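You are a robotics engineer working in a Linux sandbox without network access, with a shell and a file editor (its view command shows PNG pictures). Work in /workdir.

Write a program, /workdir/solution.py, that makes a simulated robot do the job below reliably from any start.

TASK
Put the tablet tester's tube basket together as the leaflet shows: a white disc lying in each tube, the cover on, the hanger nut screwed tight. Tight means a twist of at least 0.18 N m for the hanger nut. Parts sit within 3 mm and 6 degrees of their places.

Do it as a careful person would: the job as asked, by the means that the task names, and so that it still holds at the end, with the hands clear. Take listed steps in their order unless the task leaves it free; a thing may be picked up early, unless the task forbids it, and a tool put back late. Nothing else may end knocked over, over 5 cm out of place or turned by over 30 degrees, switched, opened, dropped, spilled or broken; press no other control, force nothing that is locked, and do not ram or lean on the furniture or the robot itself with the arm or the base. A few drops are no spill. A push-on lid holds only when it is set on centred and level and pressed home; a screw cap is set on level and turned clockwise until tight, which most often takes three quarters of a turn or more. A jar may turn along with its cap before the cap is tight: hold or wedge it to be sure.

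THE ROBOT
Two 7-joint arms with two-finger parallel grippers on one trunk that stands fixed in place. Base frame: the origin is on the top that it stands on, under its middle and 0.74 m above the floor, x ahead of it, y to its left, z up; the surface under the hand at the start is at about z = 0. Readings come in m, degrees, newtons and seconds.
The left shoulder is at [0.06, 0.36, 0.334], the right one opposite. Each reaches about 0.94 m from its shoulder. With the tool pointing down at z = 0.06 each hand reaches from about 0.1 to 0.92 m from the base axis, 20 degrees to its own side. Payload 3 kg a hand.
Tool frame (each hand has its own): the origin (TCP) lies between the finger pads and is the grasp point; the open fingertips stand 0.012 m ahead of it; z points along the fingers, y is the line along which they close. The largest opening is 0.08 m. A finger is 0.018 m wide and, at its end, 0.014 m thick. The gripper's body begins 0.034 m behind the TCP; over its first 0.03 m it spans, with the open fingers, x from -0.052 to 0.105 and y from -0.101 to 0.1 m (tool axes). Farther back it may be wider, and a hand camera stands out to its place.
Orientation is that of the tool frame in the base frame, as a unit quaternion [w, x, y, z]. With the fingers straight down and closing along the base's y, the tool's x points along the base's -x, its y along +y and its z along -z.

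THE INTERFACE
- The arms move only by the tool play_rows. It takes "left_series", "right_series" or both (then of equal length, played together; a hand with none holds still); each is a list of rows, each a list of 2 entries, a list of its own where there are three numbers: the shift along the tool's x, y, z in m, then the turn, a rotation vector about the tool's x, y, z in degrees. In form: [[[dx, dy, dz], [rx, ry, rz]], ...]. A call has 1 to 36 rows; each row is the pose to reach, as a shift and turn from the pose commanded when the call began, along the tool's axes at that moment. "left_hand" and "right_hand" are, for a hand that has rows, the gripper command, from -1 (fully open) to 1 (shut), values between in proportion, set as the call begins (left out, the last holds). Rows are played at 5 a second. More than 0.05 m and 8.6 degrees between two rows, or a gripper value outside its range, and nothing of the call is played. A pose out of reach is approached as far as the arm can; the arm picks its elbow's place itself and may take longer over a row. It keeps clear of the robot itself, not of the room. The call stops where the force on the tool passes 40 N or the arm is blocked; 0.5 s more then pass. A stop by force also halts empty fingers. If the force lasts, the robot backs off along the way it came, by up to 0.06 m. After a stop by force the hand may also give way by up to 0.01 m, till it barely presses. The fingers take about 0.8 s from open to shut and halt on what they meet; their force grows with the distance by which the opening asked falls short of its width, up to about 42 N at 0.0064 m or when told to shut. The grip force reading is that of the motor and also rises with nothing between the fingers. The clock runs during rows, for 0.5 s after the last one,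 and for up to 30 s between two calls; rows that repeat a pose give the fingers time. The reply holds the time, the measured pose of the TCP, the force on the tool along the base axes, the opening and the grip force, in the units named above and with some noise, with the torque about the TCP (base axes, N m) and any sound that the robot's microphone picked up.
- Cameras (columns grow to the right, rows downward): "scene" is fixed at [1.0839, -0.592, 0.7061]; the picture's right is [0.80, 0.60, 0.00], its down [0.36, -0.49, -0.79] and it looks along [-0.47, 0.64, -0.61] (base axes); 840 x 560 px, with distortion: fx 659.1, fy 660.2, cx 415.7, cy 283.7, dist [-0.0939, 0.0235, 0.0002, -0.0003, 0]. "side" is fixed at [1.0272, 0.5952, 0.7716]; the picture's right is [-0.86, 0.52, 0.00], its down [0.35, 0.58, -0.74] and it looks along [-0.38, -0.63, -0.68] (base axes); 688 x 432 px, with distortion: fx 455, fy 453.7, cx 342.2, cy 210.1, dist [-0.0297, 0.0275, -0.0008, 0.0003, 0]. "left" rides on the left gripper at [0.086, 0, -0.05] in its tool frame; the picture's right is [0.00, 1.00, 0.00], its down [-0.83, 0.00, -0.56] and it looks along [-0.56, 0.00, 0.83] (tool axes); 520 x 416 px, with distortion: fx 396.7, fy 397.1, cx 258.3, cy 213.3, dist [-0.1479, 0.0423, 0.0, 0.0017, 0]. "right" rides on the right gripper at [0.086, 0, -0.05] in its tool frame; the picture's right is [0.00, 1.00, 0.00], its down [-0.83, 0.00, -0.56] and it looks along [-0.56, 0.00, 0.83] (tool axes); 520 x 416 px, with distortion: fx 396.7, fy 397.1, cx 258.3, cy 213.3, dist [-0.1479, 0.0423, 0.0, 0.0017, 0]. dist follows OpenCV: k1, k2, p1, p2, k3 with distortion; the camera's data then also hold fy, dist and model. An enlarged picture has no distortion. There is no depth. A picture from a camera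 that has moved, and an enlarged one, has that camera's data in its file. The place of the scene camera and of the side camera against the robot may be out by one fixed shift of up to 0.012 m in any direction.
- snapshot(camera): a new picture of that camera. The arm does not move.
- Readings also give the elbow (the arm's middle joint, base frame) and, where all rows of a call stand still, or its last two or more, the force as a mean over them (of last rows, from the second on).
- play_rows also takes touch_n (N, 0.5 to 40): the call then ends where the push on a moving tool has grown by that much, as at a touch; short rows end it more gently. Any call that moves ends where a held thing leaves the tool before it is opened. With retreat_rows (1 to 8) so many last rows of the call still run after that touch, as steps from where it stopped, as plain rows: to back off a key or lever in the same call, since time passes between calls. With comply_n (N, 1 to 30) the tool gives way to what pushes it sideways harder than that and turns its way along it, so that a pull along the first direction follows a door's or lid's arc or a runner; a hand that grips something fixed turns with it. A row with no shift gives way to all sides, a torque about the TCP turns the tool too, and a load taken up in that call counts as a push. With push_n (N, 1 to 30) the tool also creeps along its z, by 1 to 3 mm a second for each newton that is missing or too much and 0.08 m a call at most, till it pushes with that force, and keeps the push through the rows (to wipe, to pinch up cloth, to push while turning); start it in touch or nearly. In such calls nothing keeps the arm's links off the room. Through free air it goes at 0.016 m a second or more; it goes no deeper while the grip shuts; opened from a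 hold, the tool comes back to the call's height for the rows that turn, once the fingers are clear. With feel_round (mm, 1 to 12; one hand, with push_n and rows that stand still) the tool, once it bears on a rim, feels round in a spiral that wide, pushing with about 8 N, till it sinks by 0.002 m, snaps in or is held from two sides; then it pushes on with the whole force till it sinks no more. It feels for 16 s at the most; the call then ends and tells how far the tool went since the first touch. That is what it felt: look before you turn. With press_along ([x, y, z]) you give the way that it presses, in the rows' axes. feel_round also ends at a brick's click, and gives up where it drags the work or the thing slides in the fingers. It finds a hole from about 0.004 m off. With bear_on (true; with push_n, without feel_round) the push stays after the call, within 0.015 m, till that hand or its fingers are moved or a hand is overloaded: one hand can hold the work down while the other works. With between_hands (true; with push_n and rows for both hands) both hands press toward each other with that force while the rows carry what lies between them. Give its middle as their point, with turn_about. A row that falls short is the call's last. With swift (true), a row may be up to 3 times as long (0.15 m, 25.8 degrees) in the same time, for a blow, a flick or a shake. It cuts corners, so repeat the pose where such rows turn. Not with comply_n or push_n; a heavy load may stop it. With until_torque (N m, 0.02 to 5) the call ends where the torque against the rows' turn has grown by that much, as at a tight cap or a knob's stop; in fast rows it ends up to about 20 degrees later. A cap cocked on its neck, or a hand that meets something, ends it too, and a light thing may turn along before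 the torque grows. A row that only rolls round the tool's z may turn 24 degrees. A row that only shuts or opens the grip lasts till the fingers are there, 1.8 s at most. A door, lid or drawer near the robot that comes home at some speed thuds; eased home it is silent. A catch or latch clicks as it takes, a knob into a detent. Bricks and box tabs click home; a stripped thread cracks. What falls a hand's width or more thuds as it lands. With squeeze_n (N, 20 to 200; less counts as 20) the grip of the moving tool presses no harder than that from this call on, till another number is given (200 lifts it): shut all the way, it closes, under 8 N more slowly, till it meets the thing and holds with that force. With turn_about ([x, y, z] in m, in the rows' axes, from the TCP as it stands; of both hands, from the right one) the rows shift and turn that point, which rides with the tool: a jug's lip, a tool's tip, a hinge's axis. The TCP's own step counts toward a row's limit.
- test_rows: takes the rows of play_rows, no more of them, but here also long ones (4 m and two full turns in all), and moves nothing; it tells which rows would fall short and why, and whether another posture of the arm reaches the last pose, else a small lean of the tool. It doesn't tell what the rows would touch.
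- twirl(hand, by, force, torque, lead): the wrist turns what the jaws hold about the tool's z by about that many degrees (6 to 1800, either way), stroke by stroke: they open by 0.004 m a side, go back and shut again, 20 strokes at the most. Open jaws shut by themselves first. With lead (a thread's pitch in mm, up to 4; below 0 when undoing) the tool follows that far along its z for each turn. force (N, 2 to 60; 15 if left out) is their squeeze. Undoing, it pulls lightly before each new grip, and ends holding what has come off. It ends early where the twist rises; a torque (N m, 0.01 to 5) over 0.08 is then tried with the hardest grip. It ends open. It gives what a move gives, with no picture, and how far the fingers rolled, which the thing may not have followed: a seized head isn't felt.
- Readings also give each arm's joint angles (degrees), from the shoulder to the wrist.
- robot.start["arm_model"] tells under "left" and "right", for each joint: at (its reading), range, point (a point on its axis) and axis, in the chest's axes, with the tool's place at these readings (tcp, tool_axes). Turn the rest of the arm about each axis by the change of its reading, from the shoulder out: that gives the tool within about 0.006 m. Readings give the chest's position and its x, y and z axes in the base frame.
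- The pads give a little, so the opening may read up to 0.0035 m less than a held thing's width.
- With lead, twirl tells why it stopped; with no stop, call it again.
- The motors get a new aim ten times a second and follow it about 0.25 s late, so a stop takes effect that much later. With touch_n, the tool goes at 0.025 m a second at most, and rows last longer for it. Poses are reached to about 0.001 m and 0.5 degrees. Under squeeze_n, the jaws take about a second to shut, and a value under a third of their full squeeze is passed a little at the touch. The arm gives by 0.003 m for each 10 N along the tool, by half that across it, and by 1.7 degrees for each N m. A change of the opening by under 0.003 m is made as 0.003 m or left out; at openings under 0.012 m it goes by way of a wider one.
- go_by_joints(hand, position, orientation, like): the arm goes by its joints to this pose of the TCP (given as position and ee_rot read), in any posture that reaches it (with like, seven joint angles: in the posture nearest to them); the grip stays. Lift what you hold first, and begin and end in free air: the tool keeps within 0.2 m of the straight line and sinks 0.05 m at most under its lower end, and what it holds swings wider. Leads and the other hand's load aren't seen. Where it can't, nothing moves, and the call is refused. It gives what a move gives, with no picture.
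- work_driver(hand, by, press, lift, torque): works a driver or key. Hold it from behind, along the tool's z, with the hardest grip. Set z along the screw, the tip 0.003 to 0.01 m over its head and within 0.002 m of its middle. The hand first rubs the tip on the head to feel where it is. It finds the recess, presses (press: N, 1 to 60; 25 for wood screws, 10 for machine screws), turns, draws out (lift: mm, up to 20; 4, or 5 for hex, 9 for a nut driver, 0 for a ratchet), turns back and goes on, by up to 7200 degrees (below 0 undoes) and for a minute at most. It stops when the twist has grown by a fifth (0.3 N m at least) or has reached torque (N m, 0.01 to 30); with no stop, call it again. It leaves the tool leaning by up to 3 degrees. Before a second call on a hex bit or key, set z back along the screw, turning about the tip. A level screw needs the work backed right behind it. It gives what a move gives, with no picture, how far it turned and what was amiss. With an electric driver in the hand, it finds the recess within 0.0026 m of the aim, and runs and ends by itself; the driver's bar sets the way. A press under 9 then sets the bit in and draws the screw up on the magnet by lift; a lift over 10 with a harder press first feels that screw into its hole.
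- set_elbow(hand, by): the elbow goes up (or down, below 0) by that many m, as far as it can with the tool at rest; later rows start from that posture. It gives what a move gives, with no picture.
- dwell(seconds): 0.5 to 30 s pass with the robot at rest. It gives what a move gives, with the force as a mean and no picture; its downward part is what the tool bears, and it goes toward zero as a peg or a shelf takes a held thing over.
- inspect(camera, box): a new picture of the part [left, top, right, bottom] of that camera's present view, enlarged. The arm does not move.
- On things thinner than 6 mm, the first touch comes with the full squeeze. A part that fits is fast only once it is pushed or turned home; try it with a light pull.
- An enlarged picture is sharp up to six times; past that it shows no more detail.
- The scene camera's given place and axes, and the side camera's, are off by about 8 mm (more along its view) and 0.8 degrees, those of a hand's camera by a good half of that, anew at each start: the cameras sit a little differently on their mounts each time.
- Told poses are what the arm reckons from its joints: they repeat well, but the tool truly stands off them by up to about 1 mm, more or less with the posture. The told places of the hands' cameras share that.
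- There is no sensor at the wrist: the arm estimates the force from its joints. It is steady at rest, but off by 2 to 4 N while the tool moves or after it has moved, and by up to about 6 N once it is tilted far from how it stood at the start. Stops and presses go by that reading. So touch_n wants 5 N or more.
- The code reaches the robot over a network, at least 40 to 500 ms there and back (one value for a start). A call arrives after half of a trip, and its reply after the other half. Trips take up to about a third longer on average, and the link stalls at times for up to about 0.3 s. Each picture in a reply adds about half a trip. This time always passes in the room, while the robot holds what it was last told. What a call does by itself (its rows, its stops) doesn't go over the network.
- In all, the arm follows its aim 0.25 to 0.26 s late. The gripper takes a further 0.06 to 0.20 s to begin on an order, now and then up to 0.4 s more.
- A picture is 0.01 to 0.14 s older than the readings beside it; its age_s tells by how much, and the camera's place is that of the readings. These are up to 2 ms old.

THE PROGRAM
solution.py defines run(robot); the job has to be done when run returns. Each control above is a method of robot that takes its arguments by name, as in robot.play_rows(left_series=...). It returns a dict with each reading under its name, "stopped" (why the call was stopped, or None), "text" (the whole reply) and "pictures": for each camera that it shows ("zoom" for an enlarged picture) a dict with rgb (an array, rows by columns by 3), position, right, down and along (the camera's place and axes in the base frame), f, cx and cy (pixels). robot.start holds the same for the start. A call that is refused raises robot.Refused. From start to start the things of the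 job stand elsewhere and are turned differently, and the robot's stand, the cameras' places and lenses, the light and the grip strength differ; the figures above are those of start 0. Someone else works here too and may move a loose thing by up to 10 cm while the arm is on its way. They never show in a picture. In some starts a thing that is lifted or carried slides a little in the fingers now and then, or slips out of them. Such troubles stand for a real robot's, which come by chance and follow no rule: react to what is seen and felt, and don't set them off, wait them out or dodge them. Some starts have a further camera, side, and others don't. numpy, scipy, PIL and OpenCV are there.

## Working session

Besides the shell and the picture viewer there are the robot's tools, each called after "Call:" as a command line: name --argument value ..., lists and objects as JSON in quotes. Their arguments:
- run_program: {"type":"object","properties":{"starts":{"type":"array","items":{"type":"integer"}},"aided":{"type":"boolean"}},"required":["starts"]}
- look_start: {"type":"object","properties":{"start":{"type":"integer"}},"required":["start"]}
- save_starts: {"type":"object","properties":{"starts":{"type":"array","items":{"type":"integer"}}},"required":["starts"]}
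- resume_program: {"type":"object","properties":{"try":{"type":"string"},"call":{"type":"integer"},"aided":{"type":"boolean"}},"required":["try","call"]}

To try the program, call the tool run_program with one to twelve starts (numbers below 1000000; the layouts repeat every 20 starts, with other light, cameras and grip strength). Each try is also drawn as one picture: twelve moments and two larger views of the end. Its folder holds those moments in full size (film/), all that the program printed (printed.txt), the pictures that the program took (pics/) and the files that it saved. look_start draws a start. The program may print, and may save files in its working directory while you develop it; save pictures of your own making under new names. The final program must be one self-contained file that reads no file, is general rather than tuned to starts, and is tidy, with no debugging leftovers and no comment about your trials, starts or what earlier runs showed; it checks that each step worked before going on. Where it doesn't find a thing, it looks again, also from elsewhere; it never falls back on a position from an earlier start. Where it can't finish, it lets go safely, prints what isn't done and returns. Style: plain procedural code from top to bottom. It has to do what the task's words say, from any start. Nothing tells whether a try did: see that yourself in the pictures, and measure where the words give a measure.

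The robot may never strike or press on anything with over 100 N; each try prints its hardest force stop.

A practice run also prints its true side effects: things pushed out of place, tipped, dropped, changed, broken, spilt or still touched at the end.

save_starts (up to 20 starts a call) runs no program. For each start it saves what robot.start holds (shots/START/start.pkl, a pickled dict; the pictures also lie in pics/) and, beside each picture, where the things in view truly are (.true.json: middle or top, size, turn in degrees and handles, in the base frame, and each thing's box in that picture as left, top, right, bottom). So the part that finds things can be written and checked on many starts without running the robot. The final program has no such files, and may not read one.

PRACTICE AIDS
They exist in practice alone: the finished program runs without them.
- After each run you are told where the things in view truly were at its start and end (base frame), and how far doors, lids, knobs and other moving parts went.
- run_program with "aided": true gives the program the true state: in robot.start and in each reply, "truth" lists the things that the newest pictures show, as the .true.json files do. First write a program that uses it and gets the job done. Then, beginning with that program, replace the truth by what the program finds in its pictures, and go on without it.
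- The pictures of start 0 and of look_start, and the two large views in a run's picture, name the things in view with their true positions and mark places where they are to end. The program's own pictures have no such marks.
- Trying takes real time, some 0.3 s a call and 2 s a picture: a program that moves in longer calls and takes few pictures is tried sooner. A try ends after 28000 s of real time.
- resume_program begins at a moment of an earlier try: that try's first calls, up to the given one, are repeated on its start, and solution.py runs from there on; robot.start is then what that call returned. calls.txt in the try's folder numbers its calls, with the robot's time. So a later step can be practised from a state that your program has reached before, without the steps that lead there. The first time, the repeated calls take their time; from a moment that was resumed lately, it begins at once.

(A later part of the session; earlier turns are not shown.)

Call:
run_program --starts '[0,1,2,3,4,6,7,8,12,13,14,17]' --aided true

```text
start 0: the program ran to its end; ended at 182 s after 106 calls; force stops 0; side effects: none; picture: runs/004_start0/film.png
truly, at the start (base frame, m): basket base middle [0.566, -0.021, 0.063], turned 91.0 degrees; basket spacer middle [0.582, -0.109, 0.027], turned -110.0 degrees; basket guide plate middle [0.716, 0.104, 0.019], turned -139.0 degrees; basket tube middle [0.396, -0.332, 0.012], turned -89.0 degrees; basket disc middle [0.635, 0.369, 0.01], turned 1.0 degrees; basket tube middle [0.639, -0.19, 0.048], turned -39.0 degrees; basket disc middle [0.704, -0.039, 0.014], turned -147.0 degrees; basket tube middle [0.457, -0.206, 0.048], turned 75.0 degrees; basket disc middle [0.651, 0.288, 0.014], turned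 -35.0 degrees; basket tube middle [0.607, -0.322, 0.048], turned 50.0 degrees; basket disc middle [0.563, 0.208, 0.014], turned 15.0 degrees; basket tube middle [0.721, -0.273, 0.048], turned 7.0 degrees; basket disc middle [0.71, 0.226, 0.014], turned 56.0 degrees; basket tube middle [0.708, -0.155, 0.048], turned 109.0 degrees; basket disc middle [0.464, 0.247, 0.014], turned -143.0 degrees; basket cover middle [0.524, 0.1, 0.016], turned 86.0 degrees
truly, at the end (base frame, m): basket base middle [0.566, -0.021, 0.063], turned 91.0 degrees; basket spacer middle [0.582, -0.109, 0.027], turned -110.0 degrees; basket guide plate middle [0.716, 0.104, 0.019], turned -139.0 degrees; basket tube middle [0.396, -0.332, 0.012], turned -89.0 degrees; basket disc middle [0.635, 0.369, 0.01], turned 1.0 degrees; basket tube middle [0.639, -0.19, 0.048], turned -39.0 degrees; basket disc middle [0.704, -0.039, 0.014], turned -147.0 degrees; basket tube middle [0.457, -0.206, 0.048], turned 75.0 degrees; basket disc middle [0.651, 0.288, 0.014], turned -35.0 degrees; basket tube middle [0.607, -0.322, 0.048], turned 50.0 degrees; basket disc middle [0.563, 0.208, 0.014], turned 15.0 degrees; basket tube middle [0.721, -0.273, 0.048], turned 7.0 degrees; basket disc middle [0.71, 0.226, 0.014], turned 56.0 degrees; basket tube middle [0.708, -0.155, 0.048], turned 109.0 degrees; basket disc middle [0.464, 0.247, 0.014], turned -143.0 degrees; basket cover middle [0.524, 0.1, 0.016], turned 86.0 degrees
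(row 6: the arm is stretched; short by 0.014 m and 8.0 degrees)
right_position: [0.4198, -0.55, 0.3602]
right_ee_rot: [0.0, 0.0, 1.0, 0.0]
right_ft_force: [2.3, 0.4, 0.2]
right_wrist_torque: [-0.05, 0.11, 0.0]
right_grip_width: 0.0801
right_finger_force: 0.1
right_joint angles: [-10.6, -27.0, -15.5, 140.8, -7.7, 65.5, -21.3]
right_elbow: [-0.015, -0.3679, 0.652]
left joints allow a turn about the tool's z of: [250.0, -80.0]
chest position: [0.0, 0.0001, 0.3339]
chest axes: [[1.0, 0.0, -0.0002], [0.0, 1.0, -0.0001], [0.0002, 0.0001, 1.0]]
SHORT right [ 0.69320602 -0.0705      0.32963442] [ 0.   34.15  0.  ] t: 100.4
left_position: [0.4208, 0.5503, 0.3616]
left_ee_rot: [-0.003, 0.001, 1.0, 0.001]
left_ft_force: [1.1, 0.9, -0.5]
left_wrist_torque: [-0.11, 0.01, 0.02]
left_grip_width: 0.0801
left_finger_force: 0.0
left_joint angles: [-24.4, -25.7, -3.0, 140.3, -1.6, 65.6, -26.5]
left_elbow: [0.0011, 0.3382, 0.6548]
right_position: [0.6911, -0.2212, 0.329]
right_ee_rot: [-0.293, 0.0, 0.956, 0.001]
right_ft_force: [1.1, 1.9, 2.3]
right_wrist_torque: [-0.3, 0.0, -0.25]
right_grip_width: 0.0801
right_finger_force: 0.1
right_joint angles: [8.5, 58.1, 5.0, 26.7, 3.6, 128.6, 13.8]
right_elbow: [0.367, -0.307, 0.4311]
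right hand out of reach, approached as far as the arm can: row 1 (row 1: the arm is stretched; short by 0.023 m and 0.0 degrees)
right joints allow a turn about the tool's z of: [110.0, -230.0]
chest position: [0.0, 0.0001, 0.3339]
chest axes: [[1.0, 0.0, 0.0], [0.0, 1.0, 0.0], [0.0, 0.0, 1.0]]
SHORT right [ 0.74669253 -0.0395      0.21375167] [ 0. 34.  0.] t: 130.4
left_position: [0.4208, 0.5503, 0.3616]
left_ee_rot: [-0.003, 0.001, 1.0, 0.001]
left_ft_force: [2.0, 1.1, 0.0]
left_wrist_torque: [-0.21, 0.11, 0.08]
left_grip_width: 0.0801
left_finger_force: 0.0
left_joint angles: [-24.4, -25.7, -3.0, 140.3, -1.6, 65.6, -26.5]
left_elbow: [0.0011, 0.3382, 0.6548]
right_position: [0.7072, -0.0542, 0.2121]
right_ee_rot: [-0.189, -0.169, 0.967, -0.034]
right_ft_force: [1.0, 1.8, 1.5]
right_wrist_torque: [-0.21, 0.17, -0.1]
right_grip_width: 0.0801
right_finger_force: 0.0
right_joint angles: [23.5, 66.4, 4.1, 28.2, -1.6, 107.4, 5.9]
right_elbow: [0.3531, -0.226, 0.385]
right hand out of reach, approached as far as the arm can: row 5 (row 5: the arm is stretched; short by 0.015 m and 7.0 degrees)
right joints allow a turn about the tool's z of: [110.0, -220.0]
chest position: [0.0, 0.0001, 0.3339]
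chest axes: [[1.0, 0.0, 0.0], [0.0, 1.0, 0.0], [0.0, 0.0, 1.0]]

start 1: the program ran to its end; ended at 172 s after 114 calls; force stops 0; side effects: none; picture: runs/004_start1/film.png
truly, at the start (base frame, m): basket base middle [0.504, 0.013, 0.063], turned 158.0 degrees; basket spacer middle [0.597, -0.021, 0.027], turned 61.0 degrees; basket guide plate middle [0.684, 0.157, 0.018], turned 159.0 degrees; basket tube middle [0.408, -0.268, 0.048], turned 97.0 degrees; basket disc middle [0.544, 0.222, 0.014], turned 160.0 degrees; basket tube middle [0.518, -0.211, 0.048], turned 36.0 degrees; basket disc middle [0.588, 0.2, 0.014], turned -152.0 degrees; basket tube middle [0.716, 0.029, 0.012], turned -87.0 degrees; basket disc middle [0.558, 0.145, 0.014], turned -17.0 degrees; basket tube middle [0.473, -0.398, 0.039], turned -148.0 degrees; basket disc middle [0.468, 0.293, 0.014], turned 34.0 degrees; basket tube middle [0.465, -0.173, 0.048], turned -143.0 degrees; basket disc middle [0.668, 0.368, 0.014], turned 47.0 degrees; basket tube middle [0.336, -0.081, 0.013], turned 92.0 degrees; basket disc middle [0.581, 0.411, 0.01], turned 129.0 degrees; basket cover middle [0.412, 0.158, 0.016], turned 135.0 degrees
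truly, at the end (base frame, m): basket base middle [0.504, 0.013, 0.063], turned 158.0 degrees; basket spacer middle [0.597, -0.021, 0.027], turned 61.0 degrees; basket guide plate middle [0.684, 0.157, 0.018], turned 159.0 degrees; basket tube middle [0.408, -0.268, 0.048], turned 97.0 degrees; basket disc middle [0.544, 0.222, 0.014], turned 160.0 degrees; basket tube middle [0.518, -0.211, 0.048], turned 36.0 degrees; basket disc middle [0.588, 0.2, 0.014], turned -152.0 degrees; basket tube middle [0.716, 0.029, 0.012], turned -87.0 degrees; basket disc middle [0.558, 0.145, 0.014], turned -17.0 degrees; basket tube middle [0.473, -0.398, 0.039], turned -148.0 degrees; basket disc middle [0.468, 0.293, 0.014], turned 34.0 degrees; basket tube middle [0.465, -0.173, 0.048], turned -143.0 degrees; basket disc middle [0.668, 0.368, 0.014], turned 47.0 degrees; basket tube middle [0.336, -0.081, 0.013], turned 92.0 degrees; basket disc middle [0.581, 0.411, 0.01], turned 129.0 degrees; basket cover middle [0.412, 0.158, 0.016], turned 135.0 degrees
he arm can: row 7 (row 7: the arm is stretched; short by 0.003 m and 2.0 degrees)
right_position: [0.4195, -0.55, 0.3593]
right_ee_rot: [0.001, 0.001, 1.0, 0.0]
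right_ft_force: [0.4, 0.1, 0.0]
right_wrist_torque: [0.03, 0.12, -0.14]
right_grip_width: 0.08
right_finger_force: 0.0
right_joint angles: [-2.6, -28.3, -22.7, 140.8, -11.6, 65.9, -18.0]
right_elbow: [-0.0238, -0.3879, 0.648]
left joints allow a turn about the tool's z of: [240.0, -100.0]
chest position: [-0.0001, -0.0, 0.3339]
chest axes: [[1.0, 0.0, 0.0], [0.0, 1.0, 0.0], [0.0, 0.0, 1.0]]
SHORT right [ 0.69320602 -0.0705      0.32963442] [ 0.   34.15  0.  ] t: 91.1
left_position: [0.4197, 0.5493, 0.3619]
left_ee_rot: [-0.001, 0.0, 1.0, 0.0]
left_ft_force: [-0.7, -0.6, -1.0]
left_wrist_torque: [0.1, -0.06, -0.03]
left_grip_width: 0.08
left_finger_force: 0.1
left_joint angles: [-33.9, -26.2, 5.6, 140.7, 2.7, 65.4, -30.0]
left_elbow: [0.0099, 0.3169, 0.654]
right_position: [0.6913, -0.2208, 0.3287]
right_ee_rot: [-0.293, -0.001, 0.956, 0.0]
right_ft_force: [0.1, 0.1, -2.6]
right_wrist_torque: [-0.04, 0.21, -0.08]
right_grip_width: 0.08
right_finger_force: 0.0
right_joint angles: [11.2, 57.3, -3.9, 28.1, 10.0, 128.1, 11.9]
right_elbow: [0.3659, -0.305, 0.435]
right hand out of reach, approached as far as the arm can: row 1 (row 1: the arm is stretched; short by 0.023 m and 0.0 degrees)
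right joints allow a turn about the tool's z of: [110.0, -230.0]
chest position: [-0.0001, -0.0, 0.3339]
chest axes: [[1.0, 0.0, 0.0], [0.0, 1.0, 0.0], [0.0, 0.0, 1.0]]
SHORT right [0.75869253 0.0285     0.21175167] [ 0. 34.  0.] t: 125.2
left_position: [0.4196, 0.5493, 0.3619]
left_ee_rot: [0.0, 0.0, 1.0, 0.0]
left_ft_force: [-0.2, -1.1, -0.5]
left_wrist_torque: [0.14, -0.01, -0.14]
left_grip_width: 0.08
left_finger_force: 0.1
left_joint angles: [-33.8, -26.2, 5.5, 140.7, 2.6, 65.4, -30.0]
left_elbow: [0.0099, 0.3169, 0.654]
right_position: [0.703, 0.0075, 0.2113]
right_ee_rot: [-0.133, -0.257, 0.956, -0.037]
right_ft_force: [0.2, -0.2, -3.6]
right_wrist_torque: [0.03, 0.19, 0.05]
right_grip_width: 0.08
right_finger_force: 0.1
right_joint angles: [29.6, 66.8, 0.7, 27.7, -0.8, 101.2, -0.2]
right_elbow: [0.34, -0.2001, 0.3829]
right hand out of reach, approached as far as the arm can: row 3 (row 3: the arm is stretched; short by 0.009 m and 5.0 degrees)
right joints allow a turn about the tool's z of: [120.0, -210.0]
chest position: [-0.0001, -0.0, 0.3339]
chest axes: [[1.0, 0.0, 0.0], [0.0, 1.0, 0.0], [0.0, 0.0, 1.0]]

start 2: the program ran to its end; ended at 154 s after 101 calls; force stops 0; side effects: none; picture: runs/004_start2/film.png
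truly, at the start (base frame, m): basket base middle [0.601, 0.09, 0.063], turned 179.0 degrees; basket spacer middle [0.569, 0.0, 0.027], turned -83.0 degrees; basket guide plate middle [0.736, 0.179, 0.017], turned -123.0 degrees; basket tube middle [0.706, -0.285, 0.048], turned -28.0 degrees; basket disc middle [0.453, 0.288, 0.014], turned -120.0 degrees; basket tube middle [0.716, -0.029, 0.048], turned -106.0 degrees; basket disc middle [0.551, 0.349, 0.014], turned -90.0 degrees; basket tube middle [0.47, -0.155, 0.048], turned 60.0 degrees; basket disc middle [0.718, 0.047, 0.014], turned -4.0 degrees; basket tube middle [0.486, -0.246, 0.048], turned 11.0 degrees; basket disc middle [0.462, 0.371, 0.014], turned -35.0 degrees; basket tube middle [0.404, -0.037, 0.012], turned -104.0 degrees; basket disc middle [0.699, 0.4, 0.014], turned -65.0 degrees; basket tube middle [0.699, -0.175, 0.048], turned 68.0 degrees; basket disc middle [0.67, 0.464, 0.01], turned -180.0 degrees; basket cover middle [0.591, 0.264, 0.016], turned -74.0 degrees
truly, at the end (base frame, m): basket base middle [0.601, 0.09, 0.063], turned 179.0 degrees; basket spacer middle [0.569, 0.0, 0.027], turned -83.0 degrees; basket guide plate middle [0.736, 0.179, 0.017], turned -123.0 degrees; basket tube middle [0.706, -0.285, 0.048], turned -28.0 degrees; basket disc middle [0.453, 0.288, 0.014], turned -120.0 degrees; basket tube middle [0.716, -0.029, 0.048], turned -106.0 degrees; basket disc middle [0.551, 0.349, 0.014], turned -90.0 degrees; basket tube middle [0.47, -0.155, 0.048], turned 60.0 degrees; basket disc middle [0.718, 0.047, 0.014], turned -4.0 degrees; basket tube middle [0.486, -0.246, 0.048], turned 11.0 degrees; basket disc middle [0.462, 0.371, 0.014], turned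 -35.0 degrees; basket tube middle [0.404, -0.037, 0.012], turned -104.0 degrees; basket disc middle [0.699, 0.4, 0.014], turned -65.0 degrees; basket tube middle [0.699, -0.175, 0.048], turned 68.0 degrees; basket disc middle [0.67, 0.464, 0.01], turned -180.0 degrees; basket cover middle [0.591, 0.264, 0.016], turned -74.0 degrees
, 0.956, 0.0]
right_ft_force: [0.3, 0.5, 0.7]
right_wrist_torque: [0.1, -0.15, 0.06]
right_grip_width: 0.08
right_finger_force: 0.1
right_joint angles: [8.8, 58.8, 4.4, 25.4, 4.0, 129.2, 13.8]
right_elbow: [0.3681, -0.3061, 0.4281]
right hand out of reach, approached as far as the arm can: row 1 (row 1: the arm is stretched; short by 0.023 m and 0.0 degrees)
right joints allow a turn about the tool's z of: [110.0, -230.0]
chest position: [0.0001, -0.0001, 0.3338]
chest axes: [[1.0, 0.0, 0.0], [0.0, 1.0, 0.0], [0.0, 0.0, 1.0]]
SHORT right [0.62748147 0.0895     0.25216324] [ 0. 30.  0.] t: 96.3
left_position: [0.4208, 0.55, 0.3608]
left_ee_rot: [-0.002, 0.002, 1.0, -0.003]
left_ft_force: [-1.4, 0.4, -0.2]
left_wrist_torque: [-0.22, -0.28, -0.04]
left_grip_width: 0.08
left_finger_force: 0.1
left_joint angles: [-24.7, -25.6, -2.9, 140.4, -1.2, 65.5, -26.9]
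left_elbow: [0.002, 0.3381, 0.6551]
right_position: [0.6112, 0.0703, 0.2609]
right_ee_rot: [-0.262, 0.001, 0.965, 0.002]
right_ft_force: [0.1, -1.9, 0.6]
right_wrist_torque: [-0.13, -0.14, -0.06]
right_grip_width: 0.08
right_finger_force: 0.0
right_joint angles: [28.0, 61.0, 13.2, 33.2, 6.9, 111.0, 38.2]
right_elbow: [0.3299, -0.1952, 0.4169]
right hand out of reach, approached as far as the arm can: row 6 (row 6: the arm is stretched; short by 0.004 m and 0.0 degrees)
right joints allow a turn about the tool's z of: [80.0, -250.0]
chest position: [0.0001, -0.0001, 0.3338]
chest axes: [[1.0, 0.0001, 0.0], [-0.0001, 1.0, 0.0], [0.0, 0.0, 1.0]]
SHORT right [ 0.74877322 -0.2855      0.21775288] [ 0. 34.  0.] t: 148.5
left_position: [0.4209, 0.5498, 0.3608]
left_ee_rot: [-0.002, 0.002, 1.0, -0.003]
left_ft_force: [-0.7, 0.4, 0.1]
left_wrist_torque: [-0.17, -0.24, -0.03]
left_grip_width: 0.08
left_finger_force: 0.1
left_joint angles: [-24.6, -25.6, -2.9, 140.4, -1.3, 65.5, -26.9]
left_elbow: [0.0019, 0.3379, 0.655]
right_position: [0.7391, -0.2878, 0.2186]
right_ee_rot: [-0.26, -0.055, 0.964, -0.016]
right_ft_force: [1.7, 0.1, 0.7]
right_wrist_torque: [-0.01, -0.07, -0.02]
right_grip_width: 0.08
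right_finger_force: 0.0
right_joint angles: [8.5, 64.8, -7.2, 30.6, 5.4, 115.0, -1.9]
right_elbow: [0.379, -0.3229, 0.3951]
right hand out of reach, approached as far as the arm can: row 7 (row 7: the arm is stretched; short by 0.006 m and 3.0 degrees)
right joints allow a turn about the tool's z of: [120.0, -210.0]
chest position: [0.0001, -0.0001, 0.3338]
chest axes: [[1.0, 0.0, 0.0], [0.0, 1.0, 0.0], [0.0, 0.0, 1.0]]

start 3: the program ran to its end; ended at 199 s after 107 calls; force stops 0; side effects: none; picture: runs/004_start3/film.png
truly, at the start (base frame, m): basket base middle [0.672, -0.025, 0.063], turned 41.0 degrees; basket spacer middle [0.541, -0.081, 0.027], turned -100.0 degrees; basket guide plate middle [0.64, 0.11, 0.019], turned 90.0 degrees; basket tube middle [0.681, -0.286, 0.048], turned 152.0 degrees; basket disc middle [0.721, 0.075, 0.014], turned 92.0 degrees; basket tube middle [0.491, -0.166, 0.048], turned 78.0 degrees; basket disc middle [0.504, 0.14, 0.014], turned -31.0 degrees; basket tube middle [0.607, -0.268, 0.048], turned -138.0 degrees; basket disc middle [0.44, 0.2, 0.01], turned 134.0 degrees; basket tube middle [0.646, -0.402, 0.048], turned -30.0 degrees; basket disc middle [0.702, 0.196, 0.014], turned 98.0 degrees; basket tube middle [0.471, 0.068, 0.048], turned -69.0 degrees; basket disc middle [0.426, -0.062, 0.005], turned 59.0 degrees; basket tube middle [0.705, -0.169, 0.048], turned -66.0 degrees; basket disc middle [0.49, 0.25, 0.014], turned -152.0 degrees; basket cover middle [0.583, 0.35, 0.016], turned 152.0 degrees
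truly, at the end (base frame, m): basket base middle [0.672, -0.025, 0.063], turned 41.0 degrees; basket spacer middle [0.541, -0.081, 0.027], turned -100.0 degrees; basket guide plate middle [0.64, 0.11, 0.019], turned 90.0 degrees; basket tube middle [0.681, -0.286, 0.048], turned 152.0 degrees; basket disc middle [0.721, 0.075, 0.014], turned 92.0 degrees; basket tube middle [0.491, -0.166, 0.048], turned 78.0 degrees; basket disc middle [0.504, 0.14, 0.014], turned -31.0 degrees; basket tube middle [0.607, -0.268, 0.048], turned -138.0 degrees; basket disc middle [0.44, 0.2, 0.01], turned 134.0 degrees; basket tube middle [0.646, -0.402, 0.048], turned -30.0 degrees; basket disc middle [0.702, 0.196, 0.014], turned 98.0 degrees; basket tube middle [0.471, 0.068, 0.048], turned -69.0 degrees; basket disc middle [0.426, -0.062, 0.005], turned 59.0 degrees; basket tube middle [0.705, -0.169, 0.048], turned -66.0 degrees; basket disc middle [0.49, 0.25, 0.014], turned -152.0 degrees; basket cover middle [0.583, 0.35, 0.016], turned 152.0 degrees
e arm can: row 5 (row 5: the arm is stretched; short by 0.009 m and 5.0 degrees)
right_position: [0.42, -0.5499, 0.3596]
right_ee_rot: [0.0, 0.0, 1.0, 0.0]
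right_ft_force: [0.0, 0.4, -0.6]
right_wrist_torque: [-0.13, 0.1, -0.07]
right_grip_width: 0.08
right_finger_force: 0.1
right_joint angles: [-10.6, -27.0, -15.5, 140.8, -7.7, 65.5, -21.3]
right_elbow: [-0.0149, -0.3681, 0.6521]
left joints allow a turn about the tool's z of: [250.0, -80.0]
chest position: [-0.0, 0.0001, 0.334]
chest axes: [[1.0, 0.0, 0.0], [0.0, 1.0, 0.0], [0.0, 0.0, 1.0]]
SHORT right [ 0.69320602 -0.0705      0.32963442] [ 0.   34.15  0.  ] t: 122.8
left_position: [0.4205, 0.5508, 0.3596]
left_ee_rot: [0.0, -0.001, 1.0, -0.001]
left_ft_force: [0.2, 0.1, 0.2]
left_wrist_torque: [-0.09, 0.16, 0.13]
left_grip_width: 0.08
left_finger_force: 0.0
left_joint angles: [-42.1, -26.4, 12.8, 140.7, 6.3, 65.4, -33.2]
left_elbow: [0.0222, 0.3011, 0.6531]
right_position: [0.6909, -0.2207, 0.3288]
right_ee_rot: [-0.293, -0.003, 0.956, -0.001]
right_ft_force: [-3.3, 2.7, 2.2]
right_wrist_torque: [-0.22, -0.28, 0.18]
right_grip_width: 0.08
right_finger_force: 0.1
right_joint angles: [8.5, 59.9, 6.3, 23.5, 2.4, 130.1, 14.0]
right_elbow: [0.3702, -0.3052, 0.4219]
right hand out of reach, approached as far as the arm can: row 1 (row 1: the arm is stretched; short by 0.023 m and 0.0 degrees)
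right joints allow a turn about the tool's z of: [110.0, -230.0]
chest position: [-0.0, 0.0001, 0.334]
chest axes: [[1.0, 0.0, 0.0], [0.0, 1.0, 0.0], [0.0, 0.0, 1.0]]
SHORT right [ 0.69848147 -0.0255      0.25216324] [ 0. 30.  0.] t: 129.0
left_position: [0.4206, 0.5506, 0.3596]
left_ee_rot: [0.0, 0.0, 1.0, -0.001]
left_ft_force: [0.1, 0.6, 0.3]
left_wrist_torque: [-0.12, 0.19, 0.16]
left_grip_width: 0.08
left_finger_force: 0.1
left_joint angles: [-42.1, -26.4, 12.8, 140.7, 6.3, 65.4, -33.2]
left_elbow: [0.0222, 0.3011, 0.6531]
right_position: [0.6647, -0.0331, 0.2655]
right_ee_rot: [-0.265, 0.002, 0.964, 0.002]
right_ft_force: [-2.2, 0.7, 1.4]
right_wrist_torque: [-0.16, -0.08, -0.04]
right_grip_width: 0.08
right_finger_force: 0.1
right_joint angles: [19.9, 62.4, 13.3, 29.5, 3.2, 116.0, 30.0]
right_elbow: [0.352, -0.2341, 0.409]
right hand out of reach, approached as far as the arm can: row 6 (row 6: the arm is stretched; short by 0.016 m and 0.0 degrees)
right joints allow a turn about the tool's z of: [90.0, -240.0]
chest position: [-0.0, 0.0001, 0.334]
chest axes: [[1.0, 0.0, 0.0], [0.0, 1.0, 0.0], [0.0, 0.0, 1.0]]

start 4: the program ran to its end; ended at 196 s after 102 calls; force stops 0; side effects: none; picture: runs/004_start4/film.png
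truly, at the start (base frame, m): basket base middle [0.576, 0.028, 0.063], turned 89.0 degrees; basket spacer middle [0.585, -0.053, 0.027], turned -47.0 degrees; basket guide plate middle [0.45, 0.046, 0.018], turned 92.0 degrees; basket tube middle [0.495, -0.259, 0.048], turned -32.0 degrees; basket disc middle [0.578, 0.366, 0.014], turned 154.0 degrees; basket tube middle [0.416, -0.043, 0.013], turned 89.0 degrees; basket disc middle [0.485, 0.125, 0.014], turned -32.0 degrees; basket tube middle [0.62, -0.101, 0.048], turned 133.0 degrees; basket disc middle [0.462, 0.252, 0.014], turned -15.0 degrees; basket tube middle [0.633, -0.302, 0.048], turned -31.0 degrees; basket disc middle [0.632, 0.253, 0.014], turned -88.0 degrees; basket tube middle [0.404, -0.225, 0.012], turned 90.0 degrees; basket disc middle [0.51, 0.365, 0.014], turned 118.0 degrees; basket tube middle [0.694, -0.156, 0.048], turned 7.0 degrees; basket disc middle [0.659, 0.31, 0.014], turned 28.0 degrees; basket cover middle [0.544, 0.225, 0.016], turned 8.0 degrees
truly, at the end (base frame, m): basket base middle [0.576, 0.028, 0.063], turned 89.0 degrees; basket spacer middle [0.585, -0.053, 0.027], turned -47.0 degrees; basket guide plate middle [0.45, 0.046, 0.018], turned 92.0 degrees; basket tube middle [0.495, -0.259, 0.048], turned -32.0 degrees; basket disc middle [0.578, 0.366, 0.014], turned 154.0 degrees; basket tube middle [0.416, -0.043, 0.013], turned 89.0 degrees; basket disc middle [0.485, 0.125, 0.014], turned -32.0 degrees; basket tube middle [0.62, -0.101, 0.048], turned 133.0 degrees; basket disc middle [0.462, 0.252, 0.014], turned -15.0 degrees; basket tube middle [0.633, -0.302, 0.048], turned -31.0 degrees; basket disc middle [0.632, 0.253, 0.014], turned -88.0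 degrees; basket tube middle [0.404, -0.225, 0.012], turned 90.0 degrees; basket disc middle [0.51, 0.365, 0.014], turned 118.0 degrees; basket tube middle [0.694, -0.156, 0.048], turned 7.0 degrees; basket disc middle [0.659, 0.31, 0.014], turned 28.0 degrees; basket cover middle [0.544, 0.225, 0.016], turned 8.0 degrees
(row 1: the arm is stretched; short by 0.023 m and 0.0 degrees)
right_position: [0.4195, -0.5501, 0.3597]
right_ee_rot: [0.0, 0.0, 1.0, 0.0]
right_ft_force: [-0.6, 0.4, -0.9]
right_wrist_torque: [0.04, -0.13, -0.11]
right_grip_width: 0.0799
right_finger_force: 0.0
right_joint angles: [-7.6, -27.4, -18.2, 140.8, -9.1, 65.7, -20.1]
right_elbow: [-0.0189, -0.376, 0.6513]
left joints allow a turn about the tool's z of: [230.0, -110.0]
chest position: [-0.0001, -0.0001, 0.3341]
chest axes: [[1.0, 0.0, 0.0], [0.0, 1.0, 0.0], [0.0, 0.0, 1.0]]
SHORT right [ 0.69320602 -0.0705      0.32963442] [ 0.   34.15  0.  ] t: 102.9
left_position: [0.4199, 0.5505, 0.3594]
left_ee_rot: [0.0, -0.001, 1.0, -0.002]
left_ft_force: [0.7, -0.4, 1.9]
left_wrist_torque: [0.11, 0.14, 0.1]
left_grip_width: 0.0799
left_finger_force: 0.1
left_joint angles: [-7.6, -27.3, -18.3, 140.7, -8.9, 65.7, -20.2]
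left_elbow: [-0.0181, 0.3758, 0.6511]
right_position: [0.691, -0.2216, 0.3286]
right_ee_rot: [-0.294, 0.001, 0.956, 0.0]
right_ft_force: [1.7, -0.3, -0.2]
right_wrist_torque: [0.11, 0.13, 0.01]
right_grip_width: 0.0799
right_finger_force: 0.0
right_joint angles: [9.1, 57.9, 3.0, 27.1, 5.0, 128.5, 13.6]
right_elbow: [0.367, -0.3069, 0.432]
right hand out of reach, approached as far as the arm can: row 1 (row 1: the arm is stretched; short by 0.024 m and 0.0 degrees)
right joints allow a turn about the tool's z of: [110.0, -230.0]
chest position: [-0.0001, -0.0001, 0.3341]
chest axes: [[1.0, 0.0, 0.0], [0.0, 1.0, 0.0], [0.0, 0.0, 1.0]]
SHORT right [0.7500195  0.05426232 0.22175167] [ 0. 34.  0.] t: 162.5
left_position: [0.4199, 0.5507, 0.3594]
left_ee_rot: [0.0, -0.001, 1.0, -0.002]
left_ft_force: [1.3, -0.3, 2.8]
left_wrist_torque: [0.1, 0.16, 0.17]
left_grip_width: 0.0799
left_finger_force: 0.0
left_joint angles: [-7.6, -27.2, -18.3, 140.7, -8.9, 65.7, -20.2]
left_elbow: [-0.0181, 0.3758, 0.6511]
right_position: [0.6903, 0.033, 0.2224]
right_ee_rot: [-0.122, -0.273, 0.954, -0.037]
right_ft_force: [0.6, -0.7, 0.6]
right_wrist_torque: [0.29, 0.04, -0.19]
right_grip_width: 0.0799
right_finger_force: 0.1
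right_joint angles: [32.5, 63.8, -1.5, 31.8, 1.1, 99.1, -0.3]
right_elbow: [0.3309, -0.19, 0.4]
right hand out of reach, approached as far as the arm can: row 3 (row 3: the arm is stretched; short by 0.011 m and 7.0 degrees)
right joints allow a turn about the tool's z of: [120.0, -210.0]
chest position: [-0.0001, -0.0001, 0.3341]
chest axes: [[1.0, 0.0, 0.0], [0.0, 1.0, 0.0], [0.0, 0.0, 1.0]]

start 6: the program ran to its end; ended at 190 s after 107 calls; force stops 0; side effects: none; picture: runs/004_start6/film.png
truly, at the start (base frame, m): basket base middle [0.57, 0.071, 0.063], turned 91.0 degrees; basket spacer middle [0.591, -0.035, 0.027], turned 76.0 degrees; basket guide plate middle [0.731, 0.126, 0.019], turned -57.0 degrees; basket tube middle [0.729, -0.352, 0.013], turned -177.0 degrees; basket disc middle [0.67, 0.413, 0.014], turned 131.0 degrees; basket tube middle [0.713, -0.04, 0.048], turned 88.0 degrees; basket disc middle [0.556, 0.441, 0.014], turned -117.0 degrees; basket tube middle [0.711, -0.102, 0.048], turned -109.0 degrees; basket disc middle [0.649, 0.241, 0.014], turned 46.0 degrees; basket tube middle [0.507, -0.191, 0.048], turned -56.0 degrees; basket disc middle [0.44, 0.328, 0.01], turned 39.0 degrees; basket tube middle [0.469, -0.095, 0.048], turned 72.0 degrees; basket disc middle [0.517, 0.341, 0.014], turned 40.0 degrees; basket tube middle [0.55, 0.187, 0.048], turned 17.0 degrees; basket disc middle [0.717, 0.242, 0.014], turned -15.0 degrees; basket cover middle [0.45, 0.097, 0.016], turned -95.0 degrees
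truly, at the end (base frame, m): basket base middle [0.57, 0.071, 0.063], turned 91.0 degrees; basket spacer middle [0.591, -0.035, 0.027], turned 76.0 degrees; basket guide plate middle [0.731, 0.126, 0.019], turned -57.0 degrees; basket tube middle [0.729, -0.352, 0.013], turned -177.0 degrees; basket disc middle [0.67, 0.413, 0.014], turned 131.0 degrees; basket tube middle [0.713, -0.04, 0.048], turned 88.0 degrees; basket disc middle [0.556, 0.441, 0.014], turned -117.0 degrees; basket tube middle [0.711, -0.102, 0.048], turned -109.0 degrees; basket disc middle [0.649, 0.241, 0.014], turned 46.0 degrees; basket tube middle [0.507, -0.191, 0.048], turned -56.0 degrees; basket disc middle [0.44, 0.328, 0.01], turned 39.0 degrees; basket tube middle [0.469, -0.095, 0.048], turned 72.0 degrees; basket disc middle [0.517, 0.341, 0.014], turned 40.0 degrees; basket tube middle [0.55, 0.187, 0.048], turned 17.0 degrees; basket disc middle [0.717, 0.242, 0.014], turned -15.0 degrees; basket cover middle [0.45, 0.097, 0.016], turned -95.0 degrees
.293, -0.001, 0.956, 0.001]
right_ft_force: [-0.5, 1.8, -0.4]
right_wrist_torque: [0.16, 0.15, 0.1]
right_grip_width: 0.0799
right_finger_force: 0.1
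right_joint angles: [9.9, 56.3, 0.5, 29.9, 6.7, 127.2, 12.7]
right_elbow: [0.364, -0.3059, 0.441]
right hand out of reach, approached as far as the arm can: row 1 (row 1: the arm is stretched; short by 0.024 m and 0.0 degrees)
right joints allow a turn about the tool's z of: [110.0, -230.0]
chest position: [-0.0001, -0.0002, 0.3341]
chest axes: [[1.0, 0.0, 0.0], [0.0, 1.0, 0.0], [0.0, 0.0, 1.0]]
SHORT right [ 0.75577322 -0.0405      0.21775288] [ 0. 34.  0.] t: 173.2
left_position: [0.4186, 0.5492, 0.3598]
left_ee_rot: [-0.002, 0.0, 1.0, 0.0]
left_ft_force: [0.8, -1.2, -0.7]
left_wrist_torque: [0.06, 0.05, -0.01]
left_grip_width: 0.0799
left_finger_force: 0.0
left_joint angles: [-32.3, -26.2, 4.0, 141.0, 1.9, 65.3, -29.5]
left_elbow: [0.008, 0.32, 0.654]
right_position: [0.7167, -0.0529, 0.2196]
right_ee_rot: [-0.165, -0.205, 0.964, -0.034]
right_ft_force: [-1.7, 1.1, 0.1]
right_wrist_torque: [0.1, -0.01, 0.04]
right_grip_width: 0.0799
right_finger_force: 0.0
right_joint angles: [25.8, 66.0, -3.0, 27.9, 3.0, 105.6, 0.4]
right_elbow: [0.3519, -0.224, 0.387]
right hand out of reach, approached as far as the arm can: row 4 (row 4: the arm is stretched; short by 0.007 m and 5.0 degrees)
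right joints allow a turn about the tool's z of: [120.0, -210.0]
chest position: [-0.0001, -0.0002, 0.3341]
chest axes: [[1.0, 0.0, 0.0], [0.0, 1.0, 0.0], [0.0, 0.0, 1.0]]
SHORT right [ 0.77169253 -0.3525      0.21275167] [ 0. 34.  0.] t: 183.9
left_position: [0.4185, 0.5493, 0.3598]
left_ee_rot: [-0.002, 0.0, 1.0, 0.0]
left_ft_force: [0.3, -1.4, -0.7]
left_wrist_torque: [0.13, -0.01, -0.02]
left_grip_width: 0.0799
left_finger_force: 0.1
left_joint angles: [-32.2, -26.2, 4.0, 141.0, 1.9, 65.3, -29.5]
left_elbow: [0.008, 0.32, 0.654]
right_position: [0.7533, -0.359, 0.2134]
right_ee_rot: [-0.241, -0.084, 0.967, -0.022]
right_ft_force: [-1.0, 1.3, -0.5]
right_wrist_torque: [0.14, -0.02, 0.1]
right_grip_width: 0.0799
right_finger_force: 0.0
right_joint angles: [4.9, 64.1, -10.0, 32.8, 3.6, 111.0, -11.2]
right_elbow: [0.38, -0.3469, 0.399]
right hand out of reach, approached as far as the arm can: row 6 (row 6: the arm is stretched; short by 0.004 m and 2.0 degrees)
right joints allow a turn about the tool's z of: [130.0, -200.0]
chest position: [-0.0001, -0.0002, 0.3341]
chest axes: [[1.0, 0.0, 0.0], [0.0, 1.0, 0.0], [0.0, 0.0, 1.0]]

start 7: the program ran to its end; ended at 155 s after 94 calls; force stops 0; side effects: none; picture: runs/004_start7/film.png
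truly, at the start (base frame, m): basket base middle [0.565, 0.031, 0.063], turned 91.0 degrees; basket spacer middle [0.66, 0.053, 0.027], turned 72.0 degrees; basket guide plate middle [0.721, 0.187, 0.019], turned 76.0 degrees; basket tube middle [0.488, -0.259, 0.048], turned 28.0 degrees; basket disc middle [0.713, 0.386, 0.014], turned -124.0 degrees; basket tube middle [0.727, -0.221, 0.048], turned 165.0 degrees; basket disc middle [0.539, 0.13, 0.014], turned -127.0 degrees; basket tube middle [0.573, -0.224, 0.048], turned 175.0 degrees; basket disc middle [0.666, 0.3, 0.014], turned 173.0 degrees; basket tube middle [0.651, -0.315, 0.048], turned 43.0 degrees; basket disc middle [0.505, 0.201, 0.014], turned -175.0 degrees; basket tube middle [0.697, -0.091, 0.048], turned -98.0 degrees; basket disc middle [0.438, 0.065, 0.01], turned -137.0 degrees; basket tube middle [0.709, -0.162, 0.048], turned -61.0 degrees; basket disc middle [0.668, 0.402, 0.014], turned -96.0 degrees; basket cover middle [0.549, 0.412, 0.016], turned 114.0 degrees
truly, at the end (base frame, m): basket base middle [0.565, 0.031, 0.063], turned 91.0 degrees; basket spacer middle [0.66, 0.053, 0.027], turned 72.0 degrees; basket guide plate middle [0.721, 0.187, 0.019], turned 76.0 degrees; basket tube middle [0.488, -0.259, 0.048], turned 28.0 degrees; basket disc middle [0.713, 0.386, 0.014], turned -124.0 degrees; basket tube middle [0.727, -0.221, 0.048], turned 165.0 degrees; basket disc middle [0.539, 0.13, 0.014], turned -127.0 degrees; basket tube middle [0.573, -0.224, 0.048], turned 175.0 degrees; basket disc middle [0.666, 0.3, 0.014], turned 173.0 degrees; basket tube middle [0.651, -0.315, 0.048], turned 43.0 degrees; basket disc middle [0.505, 0.201, 0.014], turned -175.0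 degrees; basket tube middle [0.697, -0.091, 0.048], turned -98.0 degrees; basket disc middle [0.438, 0.065, 0.01], turned -137.0 degrees; basket tube middle [0.709, -0.162, 0.048], turned -61.0 degrees; basket disc middle [0.668, 0.402, 0.014], turned -96.0 degrees; basket cover middle [0.549, 0.412, 0.016], turned 114.0 degrees
he arm is stretched; short by 0.007 m and 4.0 degrees)
right_position: [0.4197, -0.5495, 0.3595]
right_ee_rot: [0.0, 0.0, 1.0, 0.0]
right_ft_force: [-0.8, 0.0, 1.7]
right_wrist_torque: [-0.05, -0.12, 0.02]
right_grip_width: 0.0799
right_finger_force: 0.0
right_joint angles: [-5.5, -27.8, -20.0, 140.8, -10.1, 65.8, -19.2]
right_elbow: [-0.0212, -0.381, 0.65]
left joints allow a turn about the tool's z of: [240.0, -90.0]
chest position: [0.0001, -0.0001, 0.334]
chest axes: [[1.0, 0.0, -0.0001], [0.0, 1.0, 0.0], [0.0001, 0.0, 1.0]]
SHORT left [0.75569253 0.3855     0.21375167] [ 0. 34.  0.] t: 80.9
left_position: [0.7431, 0.3816, 0.2147]
left_ee_rot: [-0.262, -0.048, 0.964, -0.014]
left_ft_force: [0.7, -2.1, -0.8]
left_wrist_torque: [0.25, 0.04, -0.18]
left_grip_width: 0.0799
left_finger_force: 0.1
left_joint angles: [-7.1, 67.2, 16.2, 27.6, -11.4, 116.4, 6.9]
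left_elbow: [0.3821, 0.377, 0.3831]
left hand out of reach, approached as far as the arm can: row 7 (row 7: the arm is stretched; short by 0.006 m and 3.0 degrees)
right_position: [0.4197, -0.5495, 0.3595]
right_ee_rot: [0.0, 0.0, 1.0, 0.0]
right_ft_force: [-0.7, -0.8, 1.7]
right_wrist_torque: [0.03, -0.11, 0.03]
right_grip_width: 0.0799
right_finger_force: 0.0
right_joint angles: [-5.5, -27.8, -20.0, 140.8, -10.1, 65.8, -19.2]
right_elbow: [-0.0212, -0.381, 0.65]
left joints allow a turn about the tool's z of: [220.0, -110.0]
chest position: [0.0001, -0.0001, 0.334]
chest axes: [[1.0, -0.0001, 0.0], [0.0001, 1.0, 0.0], [0.0, 0.0, 1.0]]
SHORT right [ 0.69320602 -0.0705      0.32963442] [ 0.   34.15  0.  ] t: 110.3
left_position: [0.4194, 0.5485, 0.3608]
left_ee_rot: [0.001, -0.002, 1.0, 0.003]
left_ft_force: [0.9, -0.4, -0.8]
left_wrist_torque: [0.07, -0.17, 0.04]
left_grip_width: 0.0799
left_finger_force: 0.1
left_joint angles: [-34.5, -26.5, 6.2, 141.2, 2.8, 65.0, -29.9]
left_elbow: [0.0088, 0.314, 0.6527]
right_position: [0.6911, -0.2209, 0.3291]
right_ee_rot: [-0.292, -0.001, 0.956, 0.001]
right_ft_force: [1.2, -1.4, 1.6]
right_wrist_torque: [0.06, 0.03, 0.08]
right_grip_width: 0.0799
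right_finger_force: 0.1
right_joint angles: [9.6, 59.9, 1.6, 23.3, 6.2, 130.1, 13.2]
right_elbow: [0.3698, -0.3051, 0.421]
right hand out of reach, approached as far as the arm can: row 1 (row 1: the arm is stretched; short by 0.023 m and 0.0 degrees)
right joints allow a turn about the tool's z of: [110.0, -230.0]
chest position: [0.0001, -0.0001, 0.334]
chest axes: [[1.0, 0.0, 0.0], [0.0, 1.0, 0.0], [0.0, 0.0, 1.0]]

start 8: the program ran to its end; ended at 155 s after 99 calls; force stops 0; side effects: none; picture: runs/004_start8/film.png
truly, at the start (base frame, m): basket base middle [0.568, -0.029, 0.063], turned 90.0 degrees; basket spacer middle [0.649, -0.073, 0.027], turned -109.0 degrees; basket guide plate middle [0.548, 0.102, 0.019], turned -173.0 degrees; basket tube middle [0.624, -0.383, 0.048], turned -95.0 degrees; basket disc middle [0.461, 0.218, 0.014], turned 16.0 degrees; basket tube middle [0.691, 0.028, 0.048], turned -78.0 degrees; basket disc middle [0.715, 0.238, 0.014], turned 85.0 degrees; basket tube middle [0.485, -0.263, 0.048], turned -124.0 degrees; basket disc middle [0.482, -0.047, 0.014], turned 91.0 degrees; basket tube middle [0.676, -0.448, 0.012], turned 0.0 degrees; basket disc middle [0.512, 0.267, 0.014], turned 91.0 degrees; basket tube middle [0.703, -0.142, 0.048], turned 177.0 degrees; basket disc middle [0.45, 0.171, 0.014], turned -99.0 degrees; basket tube middle [0.505, -0.213, 0.048], turned -18.0 degrees; basket disc middle [0.574, 0.223, 0.014], turned 40.0 degrees; basket cover middle [0.599, 0.361, 0.015], turned 39.0 degrees
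truly, at the end (base frame, m): basket base middle [0.568, -0.029, 0.063], turned 90.0 degrees; basket spacer middle [0.649, -0.073, 0.027], turned -109.0 degrees; basket guide plate middle [0.548, 0.102, 0.019], turned -173.0 degrees; basket tube middle [0.624, -0.383, 0.048], turned -95.0 degrees; basket disc middle [0.461, 0.218, 0.014], turned 16.0 degrees; basket tube middle [0.691, 0.028, 0.048], turned -78.0 degrees; basket disc middle [0.715, 0.238, 0.014], turned 85.0 degrees; basket tube middle [0.485, -0.263, 0.048], turned -124.0 degrees; basket disc middle [0.482, -0.047, 0.014], turned 91.0 degrees; basket tube middle [0.676, -0.448, 0.012], turned 0.0 degrees; basket disc middle [0.512, 0.267, 0.014], turned 91.0 degrees; basket tube middle [0.703, -0.142, 0.048], turned 177.0 degrees; basket disc middle [0.45, 0.171, 0.014], turned -99.0 degrees; basket tube middle [0.505, -0.213, 0.048], turned -18.0 degrees; basket disc middle [0.574, 0.223, 0.014], turned 40.0 degrees; basket cover middle [0.599, 0.361, 0.015], turned 39.0 degrees
1: the arm is stretched; short by 0.023 m and 0.0 degrees)
right_position: [0.4197, -0.5496, 0.3605]
right_ee_rot: [0.0, 0.0, 1.0, 0.0]
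right_ft_force: [-1.2, -0.1, -0.1]
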